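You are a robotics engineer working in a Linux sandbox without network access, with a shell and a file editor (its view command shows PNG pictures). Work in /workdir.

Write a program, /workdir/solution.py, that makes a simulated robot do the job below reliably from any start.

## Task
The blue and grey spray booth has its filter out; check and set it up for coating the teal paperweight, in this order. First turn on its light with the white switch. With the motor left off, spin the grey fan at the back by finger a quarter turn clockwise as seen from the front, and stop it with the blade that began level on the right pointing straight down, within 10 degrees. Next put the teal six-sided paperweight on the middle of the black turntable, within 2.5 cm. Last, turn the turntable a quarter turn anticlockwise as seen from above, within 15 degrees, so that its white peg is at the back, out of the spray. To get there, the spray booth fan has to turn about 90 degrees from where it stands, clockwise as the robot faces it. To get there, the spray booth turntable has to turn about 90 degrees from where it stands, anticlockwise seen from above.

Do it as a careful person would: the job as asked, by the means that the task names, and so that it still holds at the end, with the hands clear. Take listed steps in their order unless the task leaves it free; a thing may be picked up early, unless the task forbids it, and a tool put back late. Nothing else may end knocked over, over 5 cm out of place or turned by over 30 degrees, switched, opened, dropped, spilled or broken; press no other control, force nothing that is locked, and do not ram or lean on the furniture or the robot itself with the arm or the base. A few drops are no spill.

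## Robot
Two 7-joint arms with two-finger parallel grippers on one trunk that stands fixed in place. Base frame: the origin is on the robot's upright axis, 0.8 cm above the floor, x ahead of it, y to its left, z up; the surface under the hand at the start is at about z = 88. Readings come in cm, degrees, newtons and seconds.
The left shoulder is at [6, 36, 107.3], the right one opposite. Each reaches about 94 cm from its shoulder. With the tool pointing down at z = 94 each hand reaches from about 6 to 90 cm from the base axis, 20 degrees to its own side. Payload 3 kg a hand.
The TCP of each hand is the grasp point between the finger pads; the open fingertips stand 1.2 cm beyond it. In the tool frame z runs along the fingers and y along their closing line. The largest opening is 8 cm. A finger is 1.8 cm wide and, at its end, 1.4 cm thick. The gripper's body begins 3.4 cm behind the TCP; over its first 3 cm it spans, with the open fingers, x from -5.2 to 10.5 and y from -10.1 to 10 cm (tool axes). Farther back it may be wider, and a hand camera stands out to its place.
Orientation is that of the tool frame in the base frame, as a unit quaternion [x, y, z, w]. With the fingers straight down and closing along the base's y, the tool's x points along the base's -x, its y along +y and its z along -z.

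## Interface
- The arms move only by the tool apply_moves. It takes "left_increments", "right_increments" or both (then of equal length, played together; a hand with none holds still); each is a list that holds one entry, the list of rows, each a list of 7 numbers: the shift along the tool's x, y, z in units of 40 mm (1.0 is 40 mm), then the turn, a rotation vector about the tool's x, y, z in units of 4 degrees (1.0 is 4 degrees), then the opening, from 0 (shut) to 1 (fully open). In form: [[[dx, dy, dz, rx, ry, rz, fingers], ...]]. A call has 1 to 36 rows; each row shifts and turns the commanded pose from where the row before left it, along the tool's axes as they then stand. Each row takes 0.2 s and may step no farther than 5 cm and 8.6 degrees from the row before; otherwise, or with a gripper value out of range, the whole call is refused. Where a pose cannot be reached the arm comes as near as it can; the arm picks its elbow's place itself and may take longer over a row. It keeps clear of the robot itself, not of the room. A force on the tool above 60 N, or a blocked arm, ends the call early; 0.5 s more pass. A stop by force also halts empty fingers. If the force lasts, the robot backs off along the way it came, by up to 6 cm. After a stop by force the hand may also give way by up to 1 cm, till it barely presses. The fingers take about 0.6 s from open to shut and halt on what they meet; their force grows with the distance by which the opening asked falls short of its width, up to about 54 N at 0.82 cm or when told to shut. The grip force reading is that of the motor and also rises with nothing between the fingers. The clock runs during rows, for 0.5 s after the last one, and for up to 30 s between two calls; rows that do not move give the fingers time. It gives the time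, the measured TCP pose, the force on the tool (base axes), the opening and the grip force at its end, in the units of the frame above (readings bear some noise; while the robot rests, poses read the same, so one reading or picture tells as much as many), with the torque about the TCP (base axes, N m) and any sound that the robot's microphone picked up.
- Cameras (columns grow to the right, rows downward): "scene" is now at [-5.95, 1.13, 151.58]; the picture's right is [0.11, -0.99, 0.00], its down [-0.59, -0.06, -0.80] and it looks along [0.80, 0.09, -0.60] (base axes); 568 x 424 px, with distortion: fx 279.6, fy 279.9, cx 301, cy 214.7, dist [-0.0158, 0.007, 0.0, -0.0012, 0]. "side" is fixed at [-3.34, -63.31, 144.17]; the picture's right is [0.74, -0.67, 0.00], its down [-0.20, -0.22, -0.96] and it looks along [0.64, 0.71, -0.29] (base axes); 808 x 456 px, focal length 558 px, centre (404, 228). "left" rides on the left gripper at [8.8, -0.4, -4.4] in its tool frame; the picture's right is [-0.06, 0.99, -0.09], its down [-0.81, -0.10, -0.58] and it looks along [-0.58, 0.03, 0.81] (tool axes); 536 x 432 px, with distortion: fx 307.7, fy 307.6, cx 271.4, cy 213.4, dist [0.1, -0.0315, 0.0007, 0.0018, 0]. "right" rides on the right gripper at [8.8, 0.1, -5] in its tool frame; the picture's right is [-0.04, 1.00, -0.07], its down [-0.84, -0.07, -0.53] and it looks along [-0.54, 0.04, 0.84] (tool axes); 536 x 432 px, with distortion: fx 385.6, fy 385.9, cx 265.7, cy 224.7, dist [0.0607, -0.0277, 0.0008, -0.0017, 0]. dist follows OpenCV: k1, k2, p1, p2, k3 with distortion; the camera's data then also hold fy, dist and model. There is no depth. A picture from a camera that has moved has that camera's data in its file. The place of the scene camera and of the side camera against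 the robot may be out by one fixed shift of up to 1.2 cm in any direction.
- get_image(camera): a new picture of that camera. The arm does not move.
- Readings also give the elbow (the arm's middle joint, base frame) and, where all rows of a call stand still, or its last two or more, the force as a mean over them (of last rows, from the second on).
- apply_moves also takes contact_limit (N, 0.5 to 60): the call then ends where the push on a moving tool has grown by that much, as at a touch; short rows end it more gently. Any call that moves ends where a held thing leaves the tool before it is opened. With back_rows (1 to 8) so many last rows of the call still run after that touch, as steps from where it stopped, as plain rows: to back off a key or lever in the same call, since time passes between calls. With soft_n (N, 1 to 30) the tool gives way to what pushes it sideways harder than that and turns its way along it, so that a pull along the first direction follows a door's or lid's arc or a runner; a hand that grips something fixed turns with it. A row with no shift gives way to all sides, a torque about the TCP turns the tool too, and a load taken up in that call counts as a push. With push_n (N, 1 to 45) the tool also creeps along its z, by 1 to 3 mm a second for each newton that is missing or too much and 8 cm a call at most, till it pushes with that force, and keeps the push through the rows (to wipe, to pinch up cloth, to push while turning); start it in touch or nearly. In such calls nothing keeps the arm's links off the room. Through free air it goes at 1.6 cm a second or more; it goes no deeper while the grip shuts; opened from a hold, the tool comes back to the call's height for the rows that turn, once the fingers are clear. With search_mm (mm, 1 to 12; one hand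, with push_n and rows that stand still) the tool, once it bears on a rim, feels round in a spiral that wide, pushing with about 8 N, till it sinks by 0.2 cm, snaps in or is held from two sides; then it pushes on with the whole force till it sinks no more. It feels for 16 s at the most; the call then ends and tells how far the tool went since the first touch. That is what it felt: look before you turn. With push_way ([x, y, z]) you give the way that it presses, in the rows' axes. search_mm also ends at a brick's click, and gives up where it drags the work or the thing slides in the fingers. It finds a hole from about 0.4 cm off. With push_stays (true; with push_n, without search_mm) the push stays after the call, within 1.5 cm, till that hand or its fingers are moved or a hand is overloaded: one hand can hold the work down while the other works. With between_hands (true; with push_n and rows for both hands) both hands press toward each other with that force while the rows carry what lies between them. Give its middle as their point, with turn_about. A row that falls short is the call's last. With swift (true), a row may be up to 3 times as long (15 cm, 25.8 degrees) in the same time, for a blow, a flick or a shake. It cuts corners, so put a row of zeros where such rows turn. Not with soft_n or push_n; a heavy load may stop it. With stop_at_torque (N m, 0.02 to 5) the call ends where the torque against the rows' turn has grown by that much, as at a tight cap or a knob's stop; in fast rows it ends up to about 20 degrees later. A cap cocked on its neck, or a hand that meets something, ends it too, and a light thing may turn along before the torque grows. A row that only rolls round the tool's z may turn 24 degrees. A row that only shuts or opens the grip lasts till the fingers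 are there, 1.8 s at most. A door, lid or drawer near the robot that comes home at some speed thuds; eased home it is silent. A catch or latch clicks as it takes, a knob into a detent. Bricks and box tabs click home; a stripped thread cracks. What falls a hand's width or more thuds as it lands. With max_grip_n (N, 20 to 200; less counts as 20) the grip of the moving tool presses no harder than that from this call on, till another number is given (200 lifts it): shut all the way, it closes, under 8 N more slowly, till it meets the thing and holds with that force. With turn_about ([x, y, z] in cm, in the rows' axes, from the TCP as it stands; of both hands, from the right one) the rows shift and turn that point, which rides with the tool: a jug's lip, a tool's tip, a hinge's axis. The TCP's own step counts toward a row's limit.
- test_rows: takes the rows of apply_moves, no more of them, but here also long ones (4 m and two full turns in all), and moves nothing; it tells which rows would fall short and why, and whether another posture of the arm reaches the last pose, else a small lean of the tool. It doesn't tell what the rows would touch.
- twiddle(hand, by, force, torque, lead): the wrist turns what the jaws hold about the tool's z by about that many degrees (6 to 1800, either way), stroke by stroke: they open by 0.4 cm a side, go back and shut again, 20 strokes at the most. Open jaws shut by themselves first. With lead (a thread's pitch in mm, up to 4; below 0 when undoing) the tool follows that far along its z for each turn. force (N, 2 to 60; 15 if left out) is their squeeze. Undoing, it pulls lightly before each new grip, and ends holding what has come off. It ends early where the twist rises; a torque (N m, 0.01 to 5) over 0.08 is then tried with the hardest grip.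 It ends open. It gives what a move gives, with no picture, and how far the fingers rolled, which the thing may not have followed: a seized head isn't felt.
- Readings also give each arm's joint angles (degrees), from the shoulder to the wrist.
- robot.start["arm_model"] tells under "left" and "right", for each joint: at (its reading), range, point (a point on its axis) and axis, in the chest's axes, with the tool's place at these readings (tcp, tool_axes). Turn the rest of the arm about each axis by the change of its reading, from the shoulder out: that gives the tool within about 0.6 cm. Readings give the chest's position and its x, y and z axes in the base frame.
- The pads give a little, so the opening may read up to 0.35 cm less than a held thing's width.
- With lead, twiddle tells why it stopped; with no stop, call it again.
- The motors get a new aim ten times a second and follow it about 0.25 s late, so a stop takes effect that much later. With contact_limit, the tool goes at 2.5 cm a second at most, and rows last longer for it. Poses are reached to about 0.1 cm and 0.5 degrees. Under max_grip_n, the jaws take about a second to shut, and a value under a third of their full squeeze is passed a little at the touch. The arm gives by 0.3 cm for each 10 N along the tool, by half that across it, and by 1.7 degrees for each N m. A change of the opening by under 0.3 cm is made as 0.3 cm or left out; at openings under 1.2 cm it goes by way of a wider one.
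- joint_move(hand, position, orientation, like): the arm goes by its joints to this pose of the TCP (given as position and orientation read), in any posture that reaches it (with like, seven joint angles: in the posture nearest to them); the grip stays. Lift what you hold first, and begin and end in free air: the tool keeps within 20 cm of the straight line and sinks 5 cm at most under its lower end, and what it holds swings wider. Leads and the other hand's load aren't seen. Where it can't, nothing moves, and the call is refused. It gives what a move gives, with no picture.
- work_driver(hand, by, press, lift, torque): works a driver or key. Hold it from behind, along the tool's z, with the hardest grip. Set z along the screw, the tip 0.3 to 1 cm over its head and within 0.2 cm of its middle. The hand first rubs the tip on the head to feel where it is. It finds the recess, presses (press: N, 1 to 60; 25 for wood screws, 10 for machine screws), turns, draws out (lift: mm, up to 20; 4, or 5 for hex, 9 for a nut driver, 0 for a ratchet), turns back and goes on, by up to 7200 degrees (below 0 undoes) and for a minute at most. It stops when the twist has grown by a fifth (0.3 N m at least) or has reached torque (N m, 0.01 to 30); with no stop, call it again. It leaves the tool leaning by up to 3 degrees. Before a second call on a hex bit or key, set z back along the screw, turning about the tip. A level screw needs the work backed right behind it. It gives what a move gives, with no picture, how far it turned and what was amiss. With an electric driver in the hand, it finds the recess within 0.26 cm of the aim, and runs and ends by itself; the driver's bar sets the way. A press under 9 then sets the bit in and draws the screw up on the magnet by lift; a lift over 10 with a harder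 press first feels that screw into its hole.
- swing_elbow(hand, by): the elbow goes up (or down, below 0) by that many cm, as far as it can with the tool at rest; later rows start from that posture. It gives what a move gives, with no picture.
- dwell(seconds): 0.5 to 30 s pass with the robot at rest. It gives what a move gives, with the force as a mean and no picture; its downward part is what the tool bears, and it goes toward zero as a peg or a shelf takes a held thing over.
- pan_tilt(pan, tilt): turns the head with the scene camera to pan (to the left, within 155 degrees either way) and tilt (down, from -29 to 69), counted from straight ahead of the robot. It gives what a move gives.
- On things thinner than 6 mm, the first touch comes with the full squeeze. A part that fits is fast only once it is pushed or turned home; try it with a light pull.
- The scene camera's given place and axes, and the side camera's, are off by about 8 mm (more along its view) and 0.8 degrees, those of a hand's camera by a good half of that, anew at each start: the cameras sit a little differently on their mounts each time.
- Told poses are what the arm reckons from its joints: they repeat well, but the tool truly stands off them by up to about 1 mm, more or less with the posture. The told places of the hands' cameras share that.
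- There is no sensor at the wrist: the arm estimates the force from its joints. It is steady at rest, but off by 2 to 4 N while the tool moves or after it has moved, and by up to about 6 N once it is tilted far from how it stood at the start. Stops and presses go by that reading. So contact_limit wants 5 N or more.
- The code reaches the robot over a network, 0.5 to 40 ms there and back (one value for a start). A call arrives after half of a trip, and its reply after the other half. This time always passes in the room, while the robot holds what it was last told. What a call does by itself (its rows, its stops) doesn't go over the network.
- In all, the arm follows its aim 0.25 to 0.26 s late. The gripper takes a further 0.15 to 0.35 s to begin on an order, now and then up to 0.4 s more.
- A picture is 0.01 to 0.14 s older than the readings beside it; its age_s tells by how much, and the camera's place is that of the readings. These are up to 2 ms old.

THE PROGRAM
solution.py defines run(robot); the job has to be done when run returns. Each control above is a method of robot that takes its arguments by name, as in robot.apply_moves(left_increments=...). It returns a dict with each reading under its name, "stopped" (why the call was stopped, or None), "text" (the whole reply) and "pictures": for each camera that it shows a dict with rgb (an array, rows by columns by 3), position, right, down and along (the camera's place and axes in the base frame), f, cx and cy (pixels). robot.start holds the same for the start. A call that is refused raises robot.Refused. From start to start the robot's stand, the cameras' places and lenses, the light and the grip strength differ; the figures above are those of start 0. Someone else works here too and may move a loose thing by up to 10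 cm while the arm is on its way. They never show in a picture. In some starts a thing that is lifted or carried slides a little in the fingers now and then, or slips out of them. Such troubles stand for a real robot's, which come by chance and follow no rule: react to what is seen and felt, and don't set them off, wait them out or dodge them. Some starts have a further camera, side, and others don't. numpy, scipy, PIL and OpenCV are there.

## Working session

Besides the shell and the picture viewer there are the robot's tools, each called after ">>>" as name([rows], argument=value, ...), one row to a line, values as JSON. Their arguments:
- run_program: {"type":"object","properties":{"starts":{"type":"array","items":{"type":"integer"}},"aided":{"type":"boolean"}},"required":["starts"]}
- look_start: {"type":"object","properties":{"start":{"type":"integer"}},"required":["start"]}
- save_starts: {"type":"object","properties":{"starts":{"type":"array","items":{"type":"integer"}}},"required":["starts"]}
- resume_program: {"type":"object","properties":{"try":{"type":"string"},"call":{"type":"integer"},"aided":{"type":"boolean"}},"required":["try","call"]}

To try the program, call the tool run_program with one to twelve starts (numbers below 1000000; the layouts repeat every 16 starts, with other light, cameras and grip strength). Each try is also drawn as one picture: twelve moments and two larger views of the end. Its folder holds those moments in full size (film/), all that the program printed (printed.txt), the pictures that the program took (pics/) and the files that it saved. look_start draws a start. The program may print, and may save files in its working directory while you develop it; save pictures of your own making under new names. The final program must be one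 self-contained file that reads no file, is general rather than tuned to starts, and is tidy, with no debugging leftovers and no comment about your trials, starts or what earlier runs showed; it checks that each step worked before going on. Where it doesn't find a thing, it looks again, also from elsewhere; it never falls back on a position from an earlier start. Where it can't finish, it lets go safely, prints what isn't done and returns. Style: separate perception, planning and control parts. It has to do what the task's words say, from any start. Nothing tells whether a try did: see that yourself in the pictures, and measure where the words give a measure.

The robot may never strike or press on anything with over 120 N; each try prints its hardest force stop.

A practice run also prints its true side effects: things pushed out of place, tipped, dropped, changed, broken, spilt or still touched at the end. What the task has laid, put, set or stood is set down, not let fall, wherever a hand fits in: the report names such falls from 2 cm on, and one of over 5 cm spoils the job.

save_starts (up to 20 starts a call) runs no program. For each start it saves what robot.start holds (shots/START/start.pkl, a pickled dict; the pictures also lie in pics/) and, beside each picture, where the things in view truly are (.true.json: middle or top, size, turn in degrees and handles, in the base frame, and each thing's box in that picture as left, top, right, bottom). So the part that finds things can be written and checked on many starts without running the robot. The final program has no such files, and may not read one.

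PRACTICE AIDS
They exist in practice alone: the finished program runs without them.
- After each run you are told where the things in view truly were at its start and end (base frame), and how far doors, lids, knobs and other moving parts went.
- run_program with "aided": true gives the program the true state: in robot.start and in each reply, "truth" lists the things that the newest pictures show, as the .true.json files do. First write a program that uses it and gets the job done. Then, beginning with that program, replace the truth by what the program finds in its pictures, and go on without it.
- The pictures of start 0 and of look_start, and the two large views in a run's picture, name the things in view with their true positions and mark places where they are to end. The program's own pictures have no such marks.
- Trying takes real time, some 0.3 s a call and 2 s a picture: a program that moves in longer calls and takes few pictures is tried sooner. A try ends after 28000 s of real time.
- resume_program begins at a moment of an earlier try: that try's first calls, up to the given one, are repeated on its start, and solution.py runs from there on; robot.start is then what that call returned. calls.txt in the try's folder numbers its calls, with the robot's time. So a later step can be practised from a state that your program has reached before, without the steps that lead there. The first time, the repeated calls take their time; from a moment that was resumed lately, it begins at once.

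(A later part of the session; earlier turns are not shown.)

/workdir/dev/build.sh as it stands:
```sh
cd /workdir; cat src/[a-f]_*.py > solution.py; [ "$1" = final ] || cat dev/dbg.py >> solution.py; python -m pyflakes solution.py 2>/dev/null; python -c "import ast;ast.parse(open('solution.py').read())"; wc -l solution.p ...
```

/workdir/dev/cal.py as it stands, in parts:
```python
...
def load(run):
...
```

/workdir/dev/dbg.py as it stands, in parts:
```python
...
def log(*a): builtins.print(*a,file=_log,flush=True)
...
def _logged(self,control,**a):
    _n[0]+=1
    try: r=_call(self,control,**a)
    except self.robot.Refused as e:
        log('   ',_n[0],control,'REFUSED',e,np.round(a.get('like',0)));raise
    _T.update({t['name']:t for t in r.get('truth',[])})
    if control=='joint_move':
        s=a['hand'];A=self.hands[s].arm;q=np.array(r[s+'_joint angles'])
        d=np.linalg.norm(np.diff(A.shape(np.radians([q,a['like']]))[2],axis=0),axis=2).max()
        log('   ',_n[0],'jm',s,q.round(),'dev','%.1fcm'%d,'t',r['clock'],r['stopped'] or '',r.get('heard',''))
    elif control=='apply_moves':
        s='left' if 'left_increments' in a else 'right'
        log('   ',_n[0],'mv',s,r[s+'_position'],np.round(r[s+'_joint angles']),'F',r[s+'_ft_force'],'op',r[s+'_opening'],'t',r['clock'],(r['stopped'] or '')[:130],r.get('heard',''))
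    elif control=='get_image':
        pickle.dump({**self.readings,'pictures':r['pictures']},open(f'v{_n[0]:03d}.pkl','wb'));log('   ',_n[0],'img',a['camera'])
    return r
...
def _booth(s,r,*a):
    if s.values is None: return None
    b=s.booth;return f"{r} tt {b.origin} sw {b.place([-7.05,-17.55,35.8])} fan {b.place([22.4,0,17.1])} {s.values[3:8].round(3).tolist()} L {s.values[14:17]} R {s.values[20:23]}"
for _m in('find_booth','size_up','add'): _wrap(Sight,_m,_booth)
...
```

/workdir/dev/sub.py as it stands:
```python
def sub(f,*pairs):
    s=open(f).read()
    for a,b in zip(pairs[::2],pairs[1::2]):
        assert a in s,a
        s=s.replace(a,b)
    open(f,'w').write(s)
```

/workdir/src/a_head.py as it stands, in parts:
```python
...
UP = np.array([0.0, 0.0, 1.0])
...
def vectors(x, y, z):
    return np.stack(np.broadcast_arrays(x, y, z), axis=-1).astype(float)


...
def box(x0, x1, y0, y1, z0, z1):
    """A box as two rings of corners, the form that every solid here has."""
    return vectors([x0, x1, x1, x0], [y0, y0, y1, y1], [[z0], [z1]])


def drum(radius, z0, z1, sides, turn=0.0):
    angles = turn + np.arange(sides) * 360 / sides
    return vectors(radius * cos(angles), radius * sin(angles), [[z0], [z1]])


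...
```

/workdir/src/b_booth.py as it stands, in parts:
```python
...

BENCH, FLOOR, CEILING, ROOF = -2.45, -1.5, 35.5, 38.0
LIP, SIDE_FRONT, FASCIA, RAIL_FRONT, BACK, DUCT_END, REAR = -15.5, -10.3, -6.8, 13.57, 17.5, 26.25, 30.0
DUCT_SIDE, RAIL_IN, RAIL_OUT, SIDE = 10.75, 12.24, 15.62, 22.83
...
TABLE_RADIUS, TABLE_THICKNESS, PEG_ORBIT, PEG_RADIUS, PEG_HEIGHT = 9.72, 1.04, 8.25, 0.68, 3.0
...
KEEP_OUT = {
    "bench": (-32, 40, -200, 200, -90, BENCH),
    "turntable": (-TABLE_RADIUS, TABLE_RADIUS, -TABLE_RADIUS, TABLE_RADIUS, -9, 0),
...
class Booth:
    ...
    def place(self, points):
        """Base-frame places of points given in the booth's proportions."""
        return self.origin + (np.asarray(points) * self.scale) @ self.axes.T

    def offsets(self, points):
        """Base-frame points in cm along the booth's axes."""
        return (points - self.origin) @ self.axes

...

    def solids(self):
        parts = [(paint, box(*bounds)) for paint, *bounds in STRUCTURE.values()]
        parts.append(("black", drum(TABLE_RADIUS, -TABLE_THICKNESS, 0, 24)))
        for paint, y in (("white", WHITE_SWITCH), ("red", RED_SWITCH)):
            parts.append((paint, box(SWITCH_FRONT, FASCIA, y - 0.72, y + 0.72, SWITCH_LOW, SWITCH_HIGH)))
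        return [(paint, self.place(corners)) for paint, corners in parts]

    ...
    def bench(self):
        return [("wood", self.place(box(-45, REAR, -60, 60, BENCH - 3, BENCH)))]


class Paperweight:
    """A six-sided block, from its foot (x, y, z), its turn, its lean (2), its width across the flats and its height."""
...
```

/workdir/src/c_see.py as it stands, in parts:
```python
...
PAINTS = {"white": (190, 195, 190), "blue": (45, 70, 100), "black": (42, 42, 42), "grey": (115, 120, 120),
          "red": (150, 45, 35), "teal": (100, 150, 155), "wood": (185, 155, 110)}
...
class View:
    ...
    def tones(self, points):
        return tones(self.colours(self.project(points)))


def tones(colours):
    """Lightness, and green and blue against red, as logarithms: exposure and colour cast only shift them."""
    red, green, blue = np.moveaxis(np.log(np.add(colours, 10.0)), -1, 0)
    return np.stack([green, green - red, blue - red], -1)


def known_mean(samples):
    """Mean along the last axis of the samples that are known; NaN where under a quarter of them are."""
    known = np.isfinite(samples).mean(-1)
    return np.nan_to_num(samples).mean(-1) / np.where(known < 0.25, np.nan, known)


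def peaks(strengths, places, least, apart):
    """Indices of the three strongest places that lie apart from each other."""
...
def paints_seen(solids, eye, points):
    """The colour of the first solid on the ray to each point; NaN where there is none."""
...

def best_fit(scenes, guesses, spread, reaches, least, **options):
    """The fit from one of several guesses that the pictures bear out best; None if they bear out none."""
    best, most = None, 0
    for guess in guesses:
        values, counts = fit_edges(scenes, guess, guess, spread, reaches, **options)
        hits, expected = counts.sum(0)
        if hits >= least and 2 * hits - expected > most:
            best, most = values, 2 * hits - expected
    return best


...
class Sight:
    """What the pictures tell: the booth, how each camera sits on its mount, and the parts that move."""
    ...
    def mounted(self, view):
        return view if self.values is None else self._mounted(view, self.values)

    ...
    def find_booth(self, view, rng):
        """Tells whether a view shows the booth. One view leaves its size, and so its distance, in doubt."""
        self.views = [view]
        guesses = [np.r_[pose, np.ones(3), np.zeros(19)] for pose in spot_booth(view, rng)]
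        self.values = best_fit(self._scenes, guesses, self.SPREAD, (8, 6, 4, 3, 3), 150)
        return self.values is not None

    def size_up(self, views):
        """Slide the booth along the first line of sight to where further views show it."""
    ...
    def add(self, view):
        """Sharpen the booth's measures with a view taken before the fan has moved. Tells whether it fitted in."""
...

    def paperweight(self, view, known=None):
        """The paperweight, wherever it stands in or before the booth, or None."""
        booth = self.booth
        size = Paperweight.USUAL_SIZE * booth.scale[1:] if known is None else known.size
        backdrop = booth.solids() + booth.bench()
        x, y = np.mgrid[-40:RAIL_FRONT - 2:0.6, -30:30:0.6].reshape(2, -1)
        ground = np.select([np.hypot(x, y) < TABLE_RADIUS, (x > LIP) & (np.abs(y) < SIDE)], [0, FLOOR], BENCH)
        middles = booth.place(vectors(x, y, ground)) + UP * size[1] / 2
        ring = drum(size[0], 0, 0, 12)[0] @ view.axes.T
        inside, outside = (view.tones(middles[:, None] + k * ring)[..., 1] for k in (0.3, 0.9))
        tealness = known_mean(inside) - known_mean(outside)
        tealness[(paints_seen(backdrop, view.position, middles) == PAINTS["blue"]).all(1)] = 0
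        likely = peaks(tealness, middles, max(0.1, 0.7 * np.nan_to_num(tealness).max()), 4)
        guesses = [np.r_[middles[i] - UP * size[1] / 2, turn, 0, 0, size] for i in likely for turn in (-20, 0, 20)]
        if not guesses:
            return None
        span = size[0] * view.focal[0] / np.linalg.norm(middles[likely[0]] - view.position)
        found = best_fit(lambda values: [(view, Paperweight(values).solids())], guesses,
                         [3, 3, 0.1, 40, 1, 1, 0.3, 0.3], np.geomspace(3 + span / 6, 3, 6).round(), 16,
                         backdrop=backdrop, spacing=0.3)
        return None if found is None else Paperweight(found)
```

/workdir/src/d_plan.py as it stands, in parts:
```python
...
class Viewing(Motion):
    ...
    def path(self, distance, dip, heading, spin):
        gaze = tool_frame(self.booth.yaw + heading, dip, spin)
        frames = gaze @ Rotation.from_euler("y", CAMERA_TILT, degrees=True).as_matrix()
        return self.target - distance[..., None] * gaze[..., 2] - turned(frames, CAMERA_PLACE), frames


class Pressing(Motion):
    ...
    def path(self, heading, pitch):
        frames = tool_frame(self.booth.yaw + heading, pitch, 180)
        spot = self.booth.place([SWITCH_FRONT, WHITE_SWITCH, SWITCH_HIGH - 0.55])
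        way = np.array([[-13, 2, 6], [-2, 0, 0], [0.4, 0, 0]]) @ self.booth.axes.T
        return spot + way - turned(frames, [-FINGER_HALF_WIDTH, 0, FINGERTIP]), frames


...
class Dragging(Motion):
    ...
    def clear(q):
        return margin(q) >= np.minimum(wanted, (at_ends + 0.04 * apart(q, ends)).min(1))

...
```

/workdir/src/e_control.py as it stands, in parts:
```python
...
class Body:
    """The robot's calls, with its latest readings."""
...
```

View /workdir/dev/m1.png

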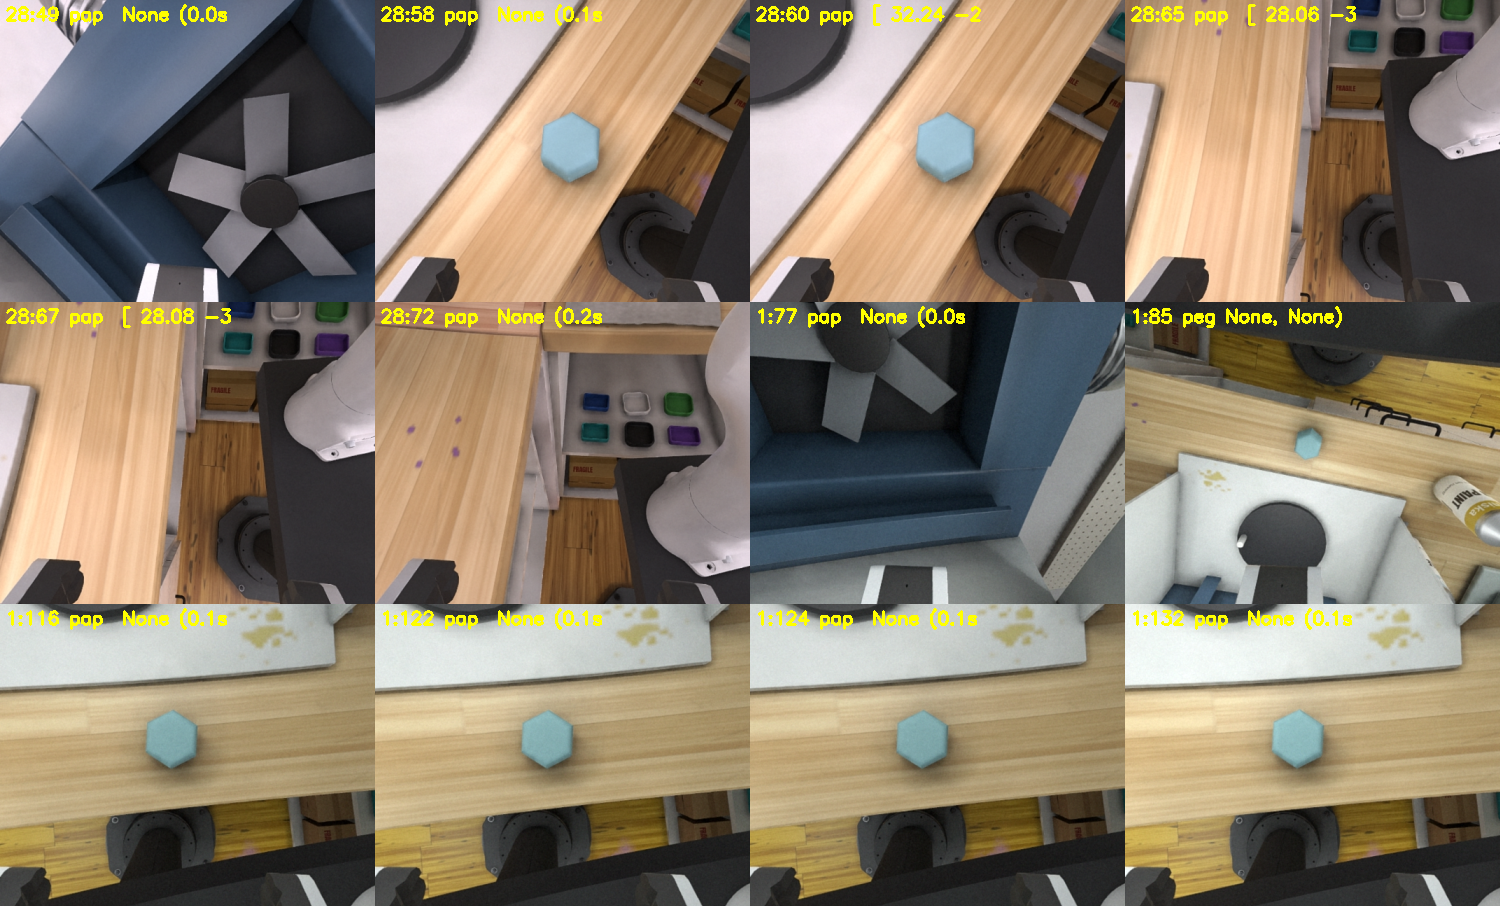

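```bash
cd /workdir && python - <<'E'
import sys;sys.path.insert(0,'dev')
from sub import sub
sub('src/b_booth.py','BENCH, FLOOR, CEILING, ROOF = -2.45, -1.5, 35.5, 38.0','BENCH_FRONT, BENCH, FLOOR, CEILING, ROOF = -32.0, -2.45, -1.5, 35.5, 38.0','"bench": (-32,','"bench": (BENCH_FRONT,',
'''    def solids(self):
        parts = [(paint, box(*bounds))''','''    def ground(self, points):
        """The height of the turntable, the booth's floor or the bench, whichever lies under each point."""
        x, y, _ = np.moveaxis(self.offsets(points) / self.scale, -1, 0)
        level = np.select([np.hypot(x, y) < TABLE_RADIUS, (x > LIP) & (np.abs(y) < SIDE)], [0, FLOOR], BENCH)
        return self.origin[2] + level * self.scale[2]

    def solids(self):
        parts = [(paint, box(*bounds))''')
c=open('src/c_see.py').read()
c=c[:c.index("    def paperweight(")]+'''    def paperweight(self, view, known=None):
        """The paperweight, wherever it stands in or before the booth, or None."""
        booth = self.booth
        width, height = Paperweight.USUAL_SIZE * booth.scale[1:] if known is None else known.size
        backdrop = booth.solids() + booth.bench()
        feet = booth.place(vectors(*np.mgrid[BENCH_FRONT:RAIL_FRONT - 2:0.6, -25:25:0.6].reshape(2, -1), 0))
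        ring = drum(width, 0, 0, 12)[0]
        ground = booth.ground(feet[:, None] + 0.55 * ring)
        feet[:, 2] = ground.mean(1)
        middles = feet + UP * height / 2
        inside, outside = (view.tones(middles[:, None] + k * ring @ view.axes.T)[..., 1] for k in (0.35, 0.85))
        tealness = inside.mean(1) - known_mean(outside) - inside.std(1)
        tealness[(paints_seen(backdrop, view.position, middles) == PAINTS["blue"]).all(1)] = 0
        for i in peaks(tealness, middles, 0.07, 5):
            span = width * view.focal[0] / np.linalg.norm(middles[i] - view.position)
            rise, lean = (0.5, 12) if np.ptp(ground[i]) else (0.1, 1)  # astride a step it may lean
            found = best_fit(lambda values: [(view, Paperweight(values).solids())],
                             [np.r_[feet[i], turn, 0, 0, width, height] for turn in (-20, 0, 20)],
                             [3, 3, rise, 40, lean, lean, 0.3, 0.2], np.geomspace(3 + span / 6, 3, 7).round(), 20,
                             backdrop=backdrop, spacing=0.3)
            if found is not None:
                return Paperweight(found)
        return None


'''
open('src/c_see.py','w').write(c)
sub('src/c_see.py','''        if hits >= least and 2 * hits - expected > most:
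            best, most = values, 2 * hits - expected
''','''        if hits >= least and hits - share * expected > most:
            best, most = values, hits - share * expected
''','def best_fit(scenes, guesses, spread, reaches, least, **options):\n    """The fit from one of several guesses that the pictures bear out best; None if they bear out none."""',
'def best_fit(scenes, guesses, spread, reaches, least, share=0.5, **options):\n    """The best fit from several guesses; None unless it has a least number and share of its points on an edge."""',
'''.round(), 20,
                             backdrop''','''.round(), 20,
                             share=0.7, backdrop''')
sub('dev/dbg.py',"pickle.dump({**self.readings,'pictures':r['pictures']}","pickle.dump({**self.readings,'pictures':r['pictures'],'sight':_T.get('sight')}","    b=s.booth;return","    _T['sight']=s.values;b=s.booth;return")
E
cat > dev/t7.py <<'E'
from lib import *
import re
exec(compile(open('/workdir/src/d_plan.py').read(),'d_plan','exec'));exec(open('/workdir/src/e_control.py').read())
_f=fit_edges;last=[]
def fit_edges(*a,**k):
    r=_f(*a,**k);last.append('%d/%d'%tuple(r[1].sum(0)));return r
def view(d):
    class R:
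        start=d
        def get_image(camera): return d
    return Body(R).view(list(d['pictures'])[0])
if __name__=='__main__':
  for run in sys.argv[1:]:
    F=sorted(glob.glob(f'{run}/v*.pkl'));V=[view(pickle.load(open(f,'rb'))) for f in F]
    S=Sight();S.find_booth(V[0],np.random.default_rng(0));S.size_up(V[1:3]);S.size_up(V[3:4]);[S.add(V[i]) for i in(4,5,8)];print(run);old=None
    for f,v in zip(F,V):
        last.clear();w=S.paperweight(S.mounted(v));l=list(last)
        o=(w and (w.foot.round(0).tolist()))
        if l and (o!=old or w is None or max(eval(x) if x[-2:]!='/0' else 0 for x in l)<.85): print('  ',f[-7:-4],w and np.r_[w.foot,w.turn,w.size].round(1),*l)
        old=o if w else old
E
export OMP_NUM_THREADS=1; python dev/t7.py runs/012_start*
```

```text
runs/012_start1
runs/012_start15
runs/012_start22
runs/012_start26
runs/012_start28
runs/012_start3
```

```bash
cd /workdir && sed -i 's/^def view(d):/import lib;lib.fit_edges=fit_edges\ndef view(d):/' dev/t7.py; export OMP_NUM_THREADS=1; python dev/t7.py runs/012_start*
```

```text
runs/012_start1
   001 [33.7 -6.  79.9 -4.5  4.8  3.8] 83/83 83/83 90/90
   002 None 2/9 2/8 1/11 1/1 0/0 0/1 0/0 0/0 0/0
   003 None 29/80 28/76 19/72
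   104 [ 38.   -5.4  79.9 -13.5   4.8   3.8] 75/75 76/76 75/75
   112 [ 34.4 -12.8  79.9 -13.4   4.8   3.8] 79/79 79/79 79/79
   169 [ 56.   -9.1  82.2 -27.1   4.7   3.8] 54/54 54/54 54/54
runs/012_start15
   001 [32.4  3.1 82.3  9.6  5.3  3.9] 87/87 87/87 88/88
   002 None 3/43 4/42 5/41 28/75 42/84 35/71
   003 None 38/79 20/69 28/64 11/61 9/56 10/62
   077 [ 55.5   4.1  84.6 -21.8   5.1   4. ] 60/60 60/60 60/60
   078 [ 55.5   4.1  84.6 -21.8   5.1   4. ] 60/60 60/60 60/60
runs/012_start22
   001 [ 31.3 -16.3  75.8   5.6   4.8   3.7] 83/83 83/83 83/83
   002 None 24/61 20/62 18/79
   003 None 12/31 20/47 20/56
   031 None 20/65 20/65 14/56
   100 [ 53.4 -14.5  77.9   2.    4.8   3.6] 81/82 81/82 81/82
runs/012_start26
   001 [ 31.4  -7.7  76.3 -16.3   4.9   3.6] 83/83 83/83 83/83
   002 None 3/52 4/46 1/39
   100 [31.5 -7.8 76.3  6.3  4.7  3.6] 54/54 54/54 54/54
   109 [ 53.5  -6.2  78.5 -35.8   4.7   3.6] 58/58 58/58 58/58
   118 [53.5 -6.4 78.5 -6.1  4.7  3.6] 80/82 80/82 35/74
runs/012_start28
   001 [ 43.7  -3.9  97.8 -10.    5.4   4.5] 93/93 92/92 89/89
   012 None 17/70 16/66 17/66
   065 None 16/62 21/66 15/76
   067 None 14/65 18/69 19/74
runs/012_start3
   001 [ 43.6 -12.5  83.3   8.3   5.1   4. ] 85/85 88/88 85/85
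   002 None 27/76 27/86 26/87
   056 [ 43.6 -12.5  83.3   1.7   5.1   3.9] 88/88 88/88 88/88
   061 [ 43.7 -12.4  83.3   2.5   5.1   4. ] 87/88 87/88 87/88
   072 [ 66.3 -12.4  85.6 -26.6   5.1   4. ] 54/54 55/83 54/54
```

```bash
cd /workdir && sh dev/build.sh && cat > dev/sum.py <<'E'
import sys,re
for run in sys.argv[1:]:
    out=[]
    for l in open(run+'/log.txt'):
        if l.startswith('plan'): w=l.split();out.append(w[1][0]+w[2][0]+w[4][:-1])
        elif l.startswith('seek_fan'): out.append('fan%.0f'%float(l.split()[1]))
        elif l.startswith('peg_angle'): m=re.search(r'float64\(([-\d.e]+)',l);out.append('peg%.0f'%float(m[1]) if m else 'peg?')
        elif l.startswith('fan_angle (None'): out.append('fan?')
        elif l.startswith('paperweight'): out.append('pw?' if 'None' in l[:18] else 'pw')
        elif l.startswith('lightness'): out.append('L%.2f'%float(l.split()[1]))
        elif re.match('(go|add|find_booth) False',l): out.append(l.split()[0].upper()+'-FALSE')
        elif 'REFUSED' in l: out.append('REFUSED')
        elif 'stopped' in l or re.search(r' t [\d.]+ +\S',l):
            out.append('<%s:%s>'%(l.split()[0],'SLIP' if 'left the tool' in l else 'touch'+(' thud' if 'thud' in l else '') if 'changed by' in l else re.split(r' t [\d.]+ ',l)[1].strip()[:60]))
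    print(run.split('/')[-1],*out)
E
```

```text
1269 solution.py
```

>>> run_program(starts=[28,16,18,20,21,23,24,25,27,29])

```text
start 28: the program ran to its end; ended at 158 s after 85 calls; force stops 0; side effects: none; picture: runs/013_start28/film.png
truly, at the start (base frame, cm): spray booth light switch middle [58.9, -26.0, 139.7], turned to -0.0 degrees (shut 0.0, open 24.0); spray booth fan middle [93.3, -10.6, 119.3], turned to 0.0 degrees (shut 0.0, open 360.0); dull resin paperweight middle [43.6, -3.9, 100.4], turned 83.0 degrees; top of the spray booth turntable top [68.9, -7.8, 100.5], turned -97.0 degrees; spray booth turntable middle [68.9, -8.0, 100.0], turned to 0.0 degrees (shut 0.0, open 360.0); spray booth fan switch middle [59.5, -20.7, 139.7], turned to -0.0 degrees (shut 0.0, open 24.0); can of gold spray paint button middle [51.8, 27.8, 117.8], slid to -0.0 (shut 0.0, open 0.3)
truly, at the end (base frame, cm): spray booth light switch middle [58.9, -26.0, 139.9], turned to 24.0 degrees (shut 0.0, open 24.0); spray booth fan middle [93.3, -10.6, 119.3], turned to 89.8 degrees (shut 0.0, open 360.0); dull resin paperweight middle [68.9, -7.9, 103.1], turned -148.0 degrees; top of the spray booth turntable top [68.9, -7.8, 100.5], turned -7.0 degrees; spray booth turntable middle [69.0, -7.9, 100.0], turned to 89.8 degrees (shut 0.0, open 360.0); spray booth fan switch middle [59.5, -20.7, 139.7], turned to -0.0 degrees (shut 0.0, open 24.0); can of gold spray paint button middle [51.8, 27.8, 117.8], slid to -0.0 (shut 0.0, open 0.3)
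truly, parts that move: spray booth light switch turns from 0 (shut) to 24 (open) degrees: -0 at the start, -0 to 24 on the way, 24 at the end; spray booth fan turns from 0 (shut) to 360 (open) degrees: 0 at the start, 0 to 89.8 on the way, 89.8 at the end; spray booth turntable turns from 0 (shut) to 360 (open) degrees: 0 at the start, -1.5 to 89.8 on the way, 89.8 at the end; spray booth fan switch turns from 0 (shut) to 24 (open) degrees: -0 at the start, -0 to -0 on the way, -0 at the end; can of gold spray paint button slides from 0 (shut) to 3 (open) mm: -0 at the start, -0 to -0 on the way, -0 at the end; can of clear sealer button slides from 0 (shut) to 3 (open) mm: -0 at the start, -0 to -0 on the way, -0 at the end; machine counter acrylics drawer slides from 0 (shut) to 427 (open) mm: 0 at the start, 0 to 0 on the way, 0 at the end

start 16: the program ran to its end; ended at 156 s after 85 calls; force stops 0; side effects: none; picture: runs/013_start16/film.png
truly, at the start (base frame, cm): spray booth light switch middle [58.5, -17.6, 126.3], turned to -0.0 degrees (shut 0.0, open 24.0); spray booth fan middle [87.6, 0.6, 107.6], turned to -0.0 degrees (shut 0.0, open 360.0); dull resin paperweight middle [41.9, 0.5, 90.4], turned 91.0 degrees; top of the spray booth turntable top [65.2, 0.1, 90.5], turned -89.0 degrees; spray booth turntable middle [65.2, 0.0, 90.0], turned to 0.0 degrees (shut 0.0, open 360.0); spray booth fan switch middle [58.4, -12.8, 126.3], turned to -0.0 degrees (shut 0.0, open 24.0); can of gold spray paint button middle [43.5, 31.0, 106.3], slid to -0.0 (shut 0.0, open 0.3); can of clear sealer button middle [60.4, 28.7, 106.3], slid to -0.0 (shut 0.0, open 0.3); can of gold spray paint middle [43.5, 31.0, 96.6], turned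 -104.0 degrees
truly, at the end (base frame, cm): spray booth light switch middle [58.5, -17.6, 126.4], turned to 24.0 degrees (shut 0.0, open 24.0); spray booth fan middle [87.6, 0.6, 107.6], turned to 87.2 degrees (shut 0.0, open 360.0); dull resin paperweight middle [65.1, 0.1, 92.8], turned -143.0 degrees; top of the spray booth turntable top [65.2, 0.1, 90.5], turned 2.0 degrees; spray booth turntable middle [65.3, 0.1, 90.0], turned to 90.8 degrees (shut 0.0, open 360.0); can of gold spray paint button middle [43.5, 31.0, 106.3], slid to -0.0 (shut 0.0, open 0.3)
truly, parts that move: spray booth light switch turns from 0 (shut) to 24 (open) degrees: -0 at the start, -0 to 24 on the way, 24 at the end; spray booth fan turns from 0 (shut) to 360 (open) degrees: -0 at the start, -0 to 87.2 on the way, 87.2 at the end; spray booth turntable turns from 0 (shut) to 360 (open) degrees: 0 at the start, 0 to 90.9 on the way, 90.8 at the end; spray booth fan switch turns from 0 (shut) to 24 (open) degrees: -0 at the start, -0 to -0 on the way, -0 at the end; can of gold spray paint button slides from 0 (shut) to 3 (open) mm: -0 at the start, -0 to -0 on the way, -0 at the end; can of clear sealer button slides from 0 (shut) to 3 (open) mm: -0 at the start, -0 to -0 on the way, -0 at the end; machine counter acrylics drawer slides from 0 (shut) to 389 (open) mm: 0 at the start, 0 to 0 on the way, 0 at the end; mug press clamp slides from 0 (shut) to 20 (open) mm: -0 at the start, -0 to -0 on the way, -0 at the end

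start 18: the program ran to its end; ended at 150 s after 84 calls; force stops 0; side effects: none; picture: runs/013_start18/film.png
truly, at the start (base frame, cm): spray booth light switch middle [51.5, -21.6, 131.7], turned to -0.0 degrees (shut 0.0, open 24.0); spray booth fan middle [82.8, -3.2, 112.4], turned to -0.0 degrees (shut 0.0, open 360.0); dull resin paperweight middle [34.5, -2.0, 94.7], turned 90.0 degrees; top of the spray booth turntable top [59.1, -3.1, 94.7], turned -90.0 degrees; spray booth turntable middle [59.1, -3.2, 94.2], turned to 0.0 degrees (shut 0.0, open 360.0); spray booth fan switch middle [51.5, -16.5, 131.7], turned to -0.0 degrees (shut 0.0, open 24.0); can of gold spray paint button middle [38.5, 27.8, 111.0], slid to -0.0 (shut 0.0, open 0.3)
truly, at the end (base frame, cm): spray booth light switch middle [51.5, -21.6, 131.8], turned to 24.0 degrees (shut 0.0, open 24.0); spray booth fan middle [82.8, -3.3, 112.5], turned to 89.5 degrees (shut 0.0, open 360.0); dull resin paperweight middle [59.2, -3.1, 97.3], turned -147.0 degrees; top of the spray booth turntable top [59.1, -3.1, 94.7], turned -3.0 degrees; spray booth turntable middle [59.2, -3.1, 94.2], turned to 87.3 degrees (shut 0.0, open 360.0); spray booth fan switch middle [51.5, -16.5, 131.7], turned to -0.0 degrees (shut 0.0, open 24.0); can of gold spray paint button middle [38.5, 27.8, 111.0], slid to -0.0 (shut 0.0, open 0.3)
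truly, parts that move: spray booth light switch turns from 0 (shut) to 24 (open) degrees: -0 at the start, -0 to 24 on the way, 24 at the end; spray booth fan turns from 0 (shut) to 360 (open) degrees: -0 at the start, -0 to 89.5 on the way, 89.5 at the end; spray booth turntable turns from 0 (shut) to 360 (open) degrees: 0 at the start, -0.5 to 87.3 on the way, 87.3 at the end; spray booth fan switch turns from 0 (shut) to 24 (open) degrees: -0 at the start, -0 to -0 on the way, -0 at the end; can of gold spray paint button slides from 0 (shut) to 3 (open) mm: -0 at the start, -0 to -0 on the way, -0 at the end; can of clear sealer button slides from 0 (shut) to 3 (open) mm: -0 at the start, -0 to -0 on the way, -0 at the end; machine counter acrylics drawer slides from 0 (shut) to 411 (open) mm: 0 at the start, 0 to 0 on the way, 0 at the end; machine counter clay drawer slides from 0 (shut) to 411 (open) mm: 0 at the start, 0 to 0 on the way, 0 at the end

start 20: the program ran to its end; ended at 161 s after 94 calls; force stops 0; side effects: none; picture: runs/013_start20/film.png
truly, at the start (base frame, cm): spray booth light switch middle [55.8, -36.6, 131.7], turned to -0.0 degrees (shut 0.0, open 24.0); spray booth fan middle [88.3, -20.1, 112.4], turned to -0.0 degrees (shut 0.0, open 360.0); dull resin paperweight middle [39.9, -15.9, 94.5], turned 86.0 degrees; top of the spray booth turntable top [64.6, -18.6, 94.6], turned -94.0 degrees; spray booth turntable middle [64.6, -18.7, 94.1], turned to 0.0 degrees (shut 0.0, open 360.0); spray booth fan switch middle [56.1, -31.5, 131.7], turned to -0.0 degrees (shut 0.0, open 24.0); can of gold spray paint button middle [44.1, 15.9, 110.9], slid to -0.0 (shut 0.0, open 0.3)
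truly, at the end (base frame, cm): spray booth light switch middle [55.8, -36.6, 131.8], turned to 24.0 degrees (shut 0.0, open 24.0); spray booth fan middle [88.3, -20.1, 112.4], turned to 89.6 degrees (shut 0.0, open 360.0); dull resin paperweight middle [64.7, -18.4, 97.0], turned -90.0 degrees; top of the spray booth turntable top [64.6, -18.6, 94.6], turned -3.0 degrees; spray booth turntable middle [64.7, -18.6, 94.1], turned to 90.3 degrees (shut 0.0, open 360.0); spray booth fan switch middle [56.1, -31.5, 131.7], turned to -0.0 degrees (shut 0.0, open 24.0)
truly, parts that move: spray booth light switch turns from 0 (shut) to 24 (open) degrees: -0 at the start, -0 to 24 on the way, 24 at the end; spray booth fan turns from 0 (shut) to 360 (open) degrees: -0 at the start, -0 to 89.6 on the way, 89.6 at the end; spray booth turntable turns from 0 (shut) to 360 (open) degrees: 0 at the start, 0 to 90.4 on the way, 90.3 at the end; spray booth fan switch turns from 0 (shut) to 24 (open) degrees: -0 at the start, -0 to -0 on the way, -0 at the end; can of gold spray paint button slides from 0 (shut) to 3 (open) mm: -0 at the start, -0 to -0 on the way, -0 at the end; can of clear sealer button slides from 0 (shut) to 3 (open) mm: -0 at the start, -0 to -0 on the way, -0 at the end; machine counter acrylics drawer slides from 0 (shut) to 413 (open) mm: 0 at the start, 0 to 0 on the way, 0 at the end; machine counter clay drawer slides from 0 (shut) to 413 (open) mm: 0 at the start, 0 to 0 on the way, 0 at the end

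start 21: the program ran to its end; ended at 152 s after 85 calls; force stops 0; side effects: none; picture: runs/013_start21/film.png
truly, at the start (base frame, cm): spray booth light switch middle [64.8, -31.2, 135.2], turned to -0.0 degrees (shut 0.0, open 24.0); spray booth fan middle [95.2, -10.9, 115.5], turned to -0.0 degrees (shut 0.0, open 360.0); dull resin paperweight middle [46.5, -12.5, 97.1], turned 93.0 degrees; top of the spray booth turntable top [71.4, -12.2, 97.3], turned -87.0 degrees; spray booth turntable middle [71.4, -12.3, 96.8], turned to 0.0 degrees (shut 0.0, open 360.0); spray booth fan switch middle [64.5, -26.0, 135.2], turned to -0.0 degrees (shut 0.0, open 24.0); can of gold spray paint button middle [47.3, 19.1, 114.0], slid to -0.0 (shut 0.0, open 0.3)
truly, at the end (base frame, cm): spray booth light switch middle [64.8, -31.2, 135.3], turned to 24.0 degrees (shut 0.0, open 24.0); spray booth fan middle [95.2, -10.9, 115.5], turned to 87.5 degrees (shut 0.0, open 360.0); dull resin paperweight middle [71.2, -12.1, 99.7], turned -140.0 degrees; top of the spray booth turntable top [71.4, -12.2, 97.3], turned 3.0 degrees; spray booth turntable middle [71.5, -12.2, 96.8], turned to 89.8 degrees (shut 0.0, open 360.0); spray booth fan switch middle [64.5, -26.0, 135.2], turned to -0.0 degrees (shut 0.0, open 24.0); can of gold spray paint button middle [47.3, 19.1, 114.0], slid to -0.0 (shut 0.0, open 0.3)
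truly, parts that move: spray booth light switch turns from 0 (shut) to 24 (open) degrees: -0 at the start, -0 to 24 on the way, 24 at the end; spray booth fan turns from 0 (shut) to 360 (open) degrees: -0 at the start, -0 to 87.5 on the way, 87.5 at the end; spray booth turntable turns from 0 (shut) to 360 (open) degrees: 0 at the start, -0.3 to 89.8 on the way, 89.8 at the end; spray booth fan switch turns from 0 (shut) to 24 (open) degrees: -0 at the start, -0 to -0 on the way, -0 at the end; can of gold spray paint button slides from 0 (shut) to 3 (open) mm: -0 at the start, -0 to -0 on the way, -0 at the end; can of clear sealer button slides from 0 (shut) to 3 (open) mm: -0 at the start, -0 to -0 on the way, -0 at the end; machine counter acrylics drawer slides from 0 (shut) to 414 (open) mm: 0 at the start, 0 to 0 on the way, 0 at the end; machine counter clay drawer slides from 0 (shut) to 414 (open) mm: 0 at the start, 0 to 0 on the way, 0 at the end

start 23: the program ran to its end; ended at 166 s after 90 calls; force stops 0; side effects: none; picture: runs/013_start23/film.png
truly, at the start (base frame, cm): spray booth light switch middle [56.3, -15.7, 120.2], turned to -0.0 degrees (shut 0.0, open 24.0); spray booth fan middle [85.5, 5.6, 102.7], turned to -0.0 degrees (shut 0.0, open 360.0); dull resin paperweight middle [37.4, 2.1, 86.3], turned 95.0 degrees; top of the spray booth turntable top [62.0, 3.4, 86.5], turned -85.0 degrees; spray booth turntable middle [62.0, 3.3, 86.1], turned to 0.0 degrees (shut 0.0, open 360.0); spray booth fan switch middle [55.8, -10.6, 120.2], turned to -0.0 degrees (shut 0.0, open 24.0)
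truly, at the end (base frame, cm): spray booth light switch middle [56.3, -15.7, 120.3], turned to 24.0 degrees (shut 0.0, open 24.0); spray booth fan middle [85.5, 5.6, 102.7], turned to 89.7 degrees (shut 0.0, open 360.0); dull resin paperweight middle [62.0, 3.5, 88.6], turned -136.0 degrees; top of the spray booth turntable top [62.0, 3.4, 86.5], turned 5.0 degrees; spray booth turntable middle [62.1, 3.4, 86.1], turned to 89.7 degrees (shut 0.0, open 360.0)
truly, parts that move: spray booth light switch turns from 0 (shut) to 24 (open) degrees: -0 at the start, -0 to 24 on the way, 24 at the end; spray booth fan turns from 0 (shut) to 360 (open) degrees: -0 at the start, -0 to 89.7 on the way, 89.7 at the end; spray booth turntable turns from 0 (shut) to 360 (open) degrees: 0 at the start, -0.6 to 90 on the way, 89.7 at the end; spray booth fan switch turns from 0 (shut) to 24 (open) degrees: -0 at the start, -0 to -0 on the way, -0 at the end; can of gold spray paint button slides from 0 (shut) to 3 (open) mm: -0 at the start, -0 to -0 on the way, -0 at the end; can of clear sealer button slides from 0 (shut) to 3 (open) mm: -0 at the start, -0 to -0 on the way, -0 at the end; machine counter acrylics drawer slides from 0 (shut) to 410 (open) mm: 0 at the start, 0 to 0 on the way, 0 at the end; machine counter clay drawer slides from 0 (shut) to 410 (open) mm: 0 at the start, 0 to 0 on the way, 0 at the end

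start 24: the program ran to its end; ended at 155 s after 86 calls; force stops 0; side effects: none; picture: runs/013_start24/film.png
truly, at the start (base frame, cm): spray booth light switch middle [56.5, -27.3, 137.1], turned to -0.0 degrees (shut 0.0, open 24.0); spray booth fan middle [87.2, -6.6, 117.0], turned to -0.0 degrees (shut 0.0, open 360.0); dull resin paperweight middle [38.0, -8.4, 98.5], turned 93.0 degrees; top of the spray booth turntable top [63.1, -8.0, 98.6], turned -87.0 degrees; spray booth turntable middle [63.1, -8.1, 98.1], turned to 0.0 degrees (shut 0.0, open 360.0); spray booth fan switch middle [56.2, -22.0, 137.1], turned to -0.0 degrees (shut 0.0, open 24.0); can of gold spray paint button middle [39.1, 22.4, 115.5], slid to -0.0 (shut 0.0, open 0.3); can of clear sealer button middle [57.9, 22.2, 115.5], slid to -0.0 (shut 0.0, open 0.3)
truly, at the end (base frame, cm): spray booth light switch middle [56.5, -27.3, 137.2], turned to 23.8 degrees (shut 0.0, open 24.0); spray booth fan middle [87.2, -6.6, 117.0], turned to 90.5 degrees (shut 0.0, open 360.0); dull resin paperweight middle [63.3, -8.1, 101.2], turned -142.0 degrees; top of the spray booth turntable top [63.1, -8.0, 98.6], turned 1.0 degrees; spray booth turntable middle [63.2, -8.0, 98.1], turned to 87.4 degrees (shut 0.0, open 360.0); spray booth fan switch middle [56.2, -22.0, 137.1], turned to -0.0 degrees (shut 0.0, open 24.0); can of gold spray paint button middle [39.1, 22.4, 115.5], slid to -0.0 (shut 0.0, open 0.3)
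truly, parts that move: spray booth light switch turns from 0 (shut) to 24 (open) degrees: -0 at the start, -0 to 24 on the way, 23.8 at the end; spray booth fan turns from 0 (shut) to 360 (open) degrees: -0 at the start, -0 to 90.5 on the way, 90.5 at the end; spray booth turntable turns from 0 (shut) to 360 (open) degrees: 0 at the start, -0.4 to 87.4 on the way, 87.4 at the end; spray booth fan switch turns from 0 (shut) to 24 (open) degrees: -0 at the start, -0 to -0 on the way, -0 at the end; can of gold spray paint button slides from 0 (shut) to 3 (open) mm: -0 at the start, -0 to -0 on the way, -0 at the end; can of clear sealer button slides from 0 (shut) to 3 (open) mm: -0 at the start, -0 to -0 on the way, -0 at the end; mug press clamp slides from 0 (shut) to 21 (open) mm: -0 at the start, -0 to -0 on the way, -0 at the end; machine counter acrylics drawer slides from 0 (shut) to 419 (open) mm: 0 at the start, 0 to 0 on the way, 0 at the end

start 25: the program ran to its end; ended at 147 s after 86 calls; force stops 0; side effects: none; picture: runs/013_start25/film.png
truly, at the start (base frame, cm): spray booth light switch middle [59.1, -30.9, 128.1], turned to -0.0 degrees (shut 0.0, open 24.0); spray booth fan middle [89.5, -15.5, 109.4], turned to 0.0 degrees (shut 0.0, open 360.0); dull resin paperweight middle [44.2, -11.5, 92.2], turned 86.0 degrees; top of the spray booth turntable top [67.3, -14.0, 92.1], turned -94.0 degrees; spray booth turntable middle [67.3, -14.1, 91.7], turned to 0.0 degrees (shut 0.0, open 360.0); spray booth fan switch middle [59.4, -26.1, 128.1], turned to -0.0 degrees (shut 0.0, open 24.0); can of gold spray paint button middle [49.4, 18.1, 108.0], slid to -0.0 (shut 0.0, open 0.3)
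truly, at the end (base frame, cm): spray booth light switch middle [59.1, -30.9, 128.2], turned to 24.0 degrees (shut 0.0, open 24.0); spray booth fan middle [89.5, -15.5, 109.4], turned to 89.9 degrees (shut 0.0, open 360.0); dull resin paperweight middle [67.5, -14.0, 94.6], turned -148.0 degrees; top of the spray booth turntable top [67.3, -14.0, 92.1], turned -4.0 degrees; spray booth turntable middle [67.4, -14.0, 91.7], turned to 89.5 degrees (shut 0.0, open 360.0); spray booth fan switch middle [59.4, -26.1, 128.1], turned to -0.0 degrees (shut 0.0, open 24.0)
truly, parts that move: spray booth light switch turns from 0 (shut) to 24 (open) degrees: -0 at the start, -0 to 24 on the way, 24 at the end; spray booth fan turns from 0 (shut) to 360 (open) degrees: 0 at the start, 0 to 89.9 on the way, 89.9 at the end; spray booth turntable turns from 0 (shut) to 360 (open) degrees: 0 at the start, 0 to 89.5 on the way, 89.5 at the end; spray booth fan switch turns from 0 (shut) to 24 (open) degrees: -0 at the start, -0 to -0 on the way, -0 at the end; can of gold spray paint button slides from 0 (shut) to 3 (open) mm: -0 at the start, -0 to -0 on the way, -0 at the end; can of clear sealer button slides from 0 (shut) to 3 (open) mm: -0 at the start, -0 to -0 on the way, -0 at the end; machine counter acrylics drawer slides from 0 (shut) to 387 (open) mm: 0 at the start, 0 to 0 on the way, 0 at the end; machine counter clay drawer slides from 0 (shut) to 387 (open) mm: 0 at the start, 0 to 0 on the way, 0 at the end

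start 27: the program ran to its end; ended at 167 s after 92 calls; force stops 0; side effects: none; picture: runs/013_start27/film.png
truly, at the start (base frame, cm): spray booth light switch middle [62.6, -14.6, 119.0], turned to -0.0 degrees (shut 0.0, open 24.0); spray booth fan middle [90.9, 4.9, 101.4], turned to 0.0 degrees (shut 0.0, open 360.0); dull resin paperweight middle [45.1, 2.8, 85.0], turned 94.0 degrees; top of the spray booth turntable top [68.5, 3.4, 85.2], turned -86.0 degrees; spray booth turntable middle [68.5, 3.3, 84.7], turned to 0.0 degrees (shut 0.0, open 360.0); spray booth fan switch middle [62.2, -9.8, 119.0], turned to -0.0 degrees (shut 0.0, open 24.0); can of gold spray paint button middle [46.8, 33.0, 100.1], slid to -0.0 (shut 0.0, open 0.3)
truly, at the end (base frame, cm): spray booth light switch middle [62.6, -14.6, 119.1], turned to 24.0 degrees (shut 0.0, open 24.0); spray booth fan middle [90.9, 4.9, 101.4], turned to 92.2 degrees (shut 0.0, open 360.0); dull resin paperweight middle [68.5, 3.5, 87.3], turned 160.0 degrees; top of the spray booth turntable top [68.5, 3.4, 85.2], turned 3.0 degrees; spray booth turntable middle [68.6, 3.4, 84.7], turned to 89.4 degrees (shut 0.0, open 360.0)
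truly, parts that move: spray booth light switch turns from 0 (shut) to 24 (open) degrees: -0 at the start, -0 to 24 on the way, 24 at the end; spray booth fan turns from 0 (shut) to 360 (open) degrees: 0 at the start, 0 to 92.2 on the way, 92.2 at the end; spray booth turntable turns from 0 (shut) to 360 (open) degrees: 0 at the start, -0.3 to 89.4 on the way, 89.4 at the end; spray booth fan switch turns from 0 (shut) to 24 (open) degrees: -0 at the start, -0 to -0 on the way, -0 at the end; can of gold spray paint button slides from 0 (shut) to 3 (open) mm: -0 at the start, -0 to -0 on the way, -0 at the end; can of clear sealer button slides from 0 (shut) to 3 (open) mm: -0 at the start, -0 to -0 on the way, -0 at the end; machine counter acrylics drawer slides from 0 (shut) to 390 (open) mm: 0 at the start, 0 to 0 on the way, 0 at the end; machine counter clay drawer slides from 0 (shut) to 390 (open) mm: 0 at the start, 0 to 0 on the way, 0 at the end

start 29: the program ran to its end; ended at 161 s after 88 calls; force stops 0; side effects: none; picture: runs/013_start29/film.png
truly, at the start (base frame, cm): spray booth light switch middle [53.6, -27.4, 122.4], turned to -0.0 degrees (shut 0.0, open 24.0); spray booth fan middle [83.3, -13.3, 104.4], turned to -0.0 degrees (shut 0.0, open 360.0); dull resin paperweight middle [39.7, -8.3, 87.8], turned 85.0 degrees; top of the spray booth turntable top [61.9, -11.3, 87.9], turned -95.0 degrees; spray booth turntable middle [61.9, -11.4, 87.4], turned to 0.0 degrees (shut 0.0, open 360.0); spray booth fan switch middle [54.0, -22.7, 122.4], turned to -0.0 degrees (shut 0.0, open 24.0); can of gold spray paint button middle [45.0, 20.3, 103.1], slid to -0.0 (shut 0.0, open 0.3)
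truly, at the end (base frame, cm): spray booth light switch middle [53.6, -27.4, 122.6], turned to 24.0 degrees (shut 0.0, open 24.0); spray booth fan middle [83.3, -13.3, 104.4], turned to 88.5 degrees (shut 0.0, open 360.0); dull resin paperweight middle [62.0, -11.4, 90.2], turned -156.0 degrees; top of the spray booth turntable top [61.9, -11.3, 87.9], turned -7.0 degrees; spray booth turntable middle [62.0, -11.3, 87.4], turned to 88.0 degrees (shut 0.0, open 360.0); spray booth fan switch middle [54.0, -22.7, 122.4], turned to -0.0 degrees (shut 0.0, open 24.0)
truly, parts that move: spray booth light switch turns from 0 (shut) to 24 (open) degrees: -0 at the start, -0 to 24 on the way, 24 at the end; spray booth fan turns from 0 (shut) to 360 (open) degrees: -0 at the start, -0 to 88.5 on the way, 88.5 at the end; spray booth turntable turns from 0 (shut) to 360 (open) degrees: 0 at the start, -2 to 88.1 on the way, 88 at the end; spray booth fan switch turns from 0 (shut) to 24 (open) degrees: -0 at the start, -0 to -0 on the way, -0 at the end; can of gold spray paint button slides from 0 (shut) to 3 (open) mm: -0 at the start, -0 to -0 on the way, -0 at the end; can of clear sealer button slides from 0 (shut) to 3 (open) mm: -0 at the start, -0 to -0 on the way, -0 at the end; mug press clamp slides from 0 (shut) to 19 (open) mm: -0 at the start, -0 to -0 on the way, -0 at the end; machine counter acrylics drawer slides from 0 (shut) to 373 (open) mm: 0 at the start, 0 to 0 on the way, 0 at the end
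```

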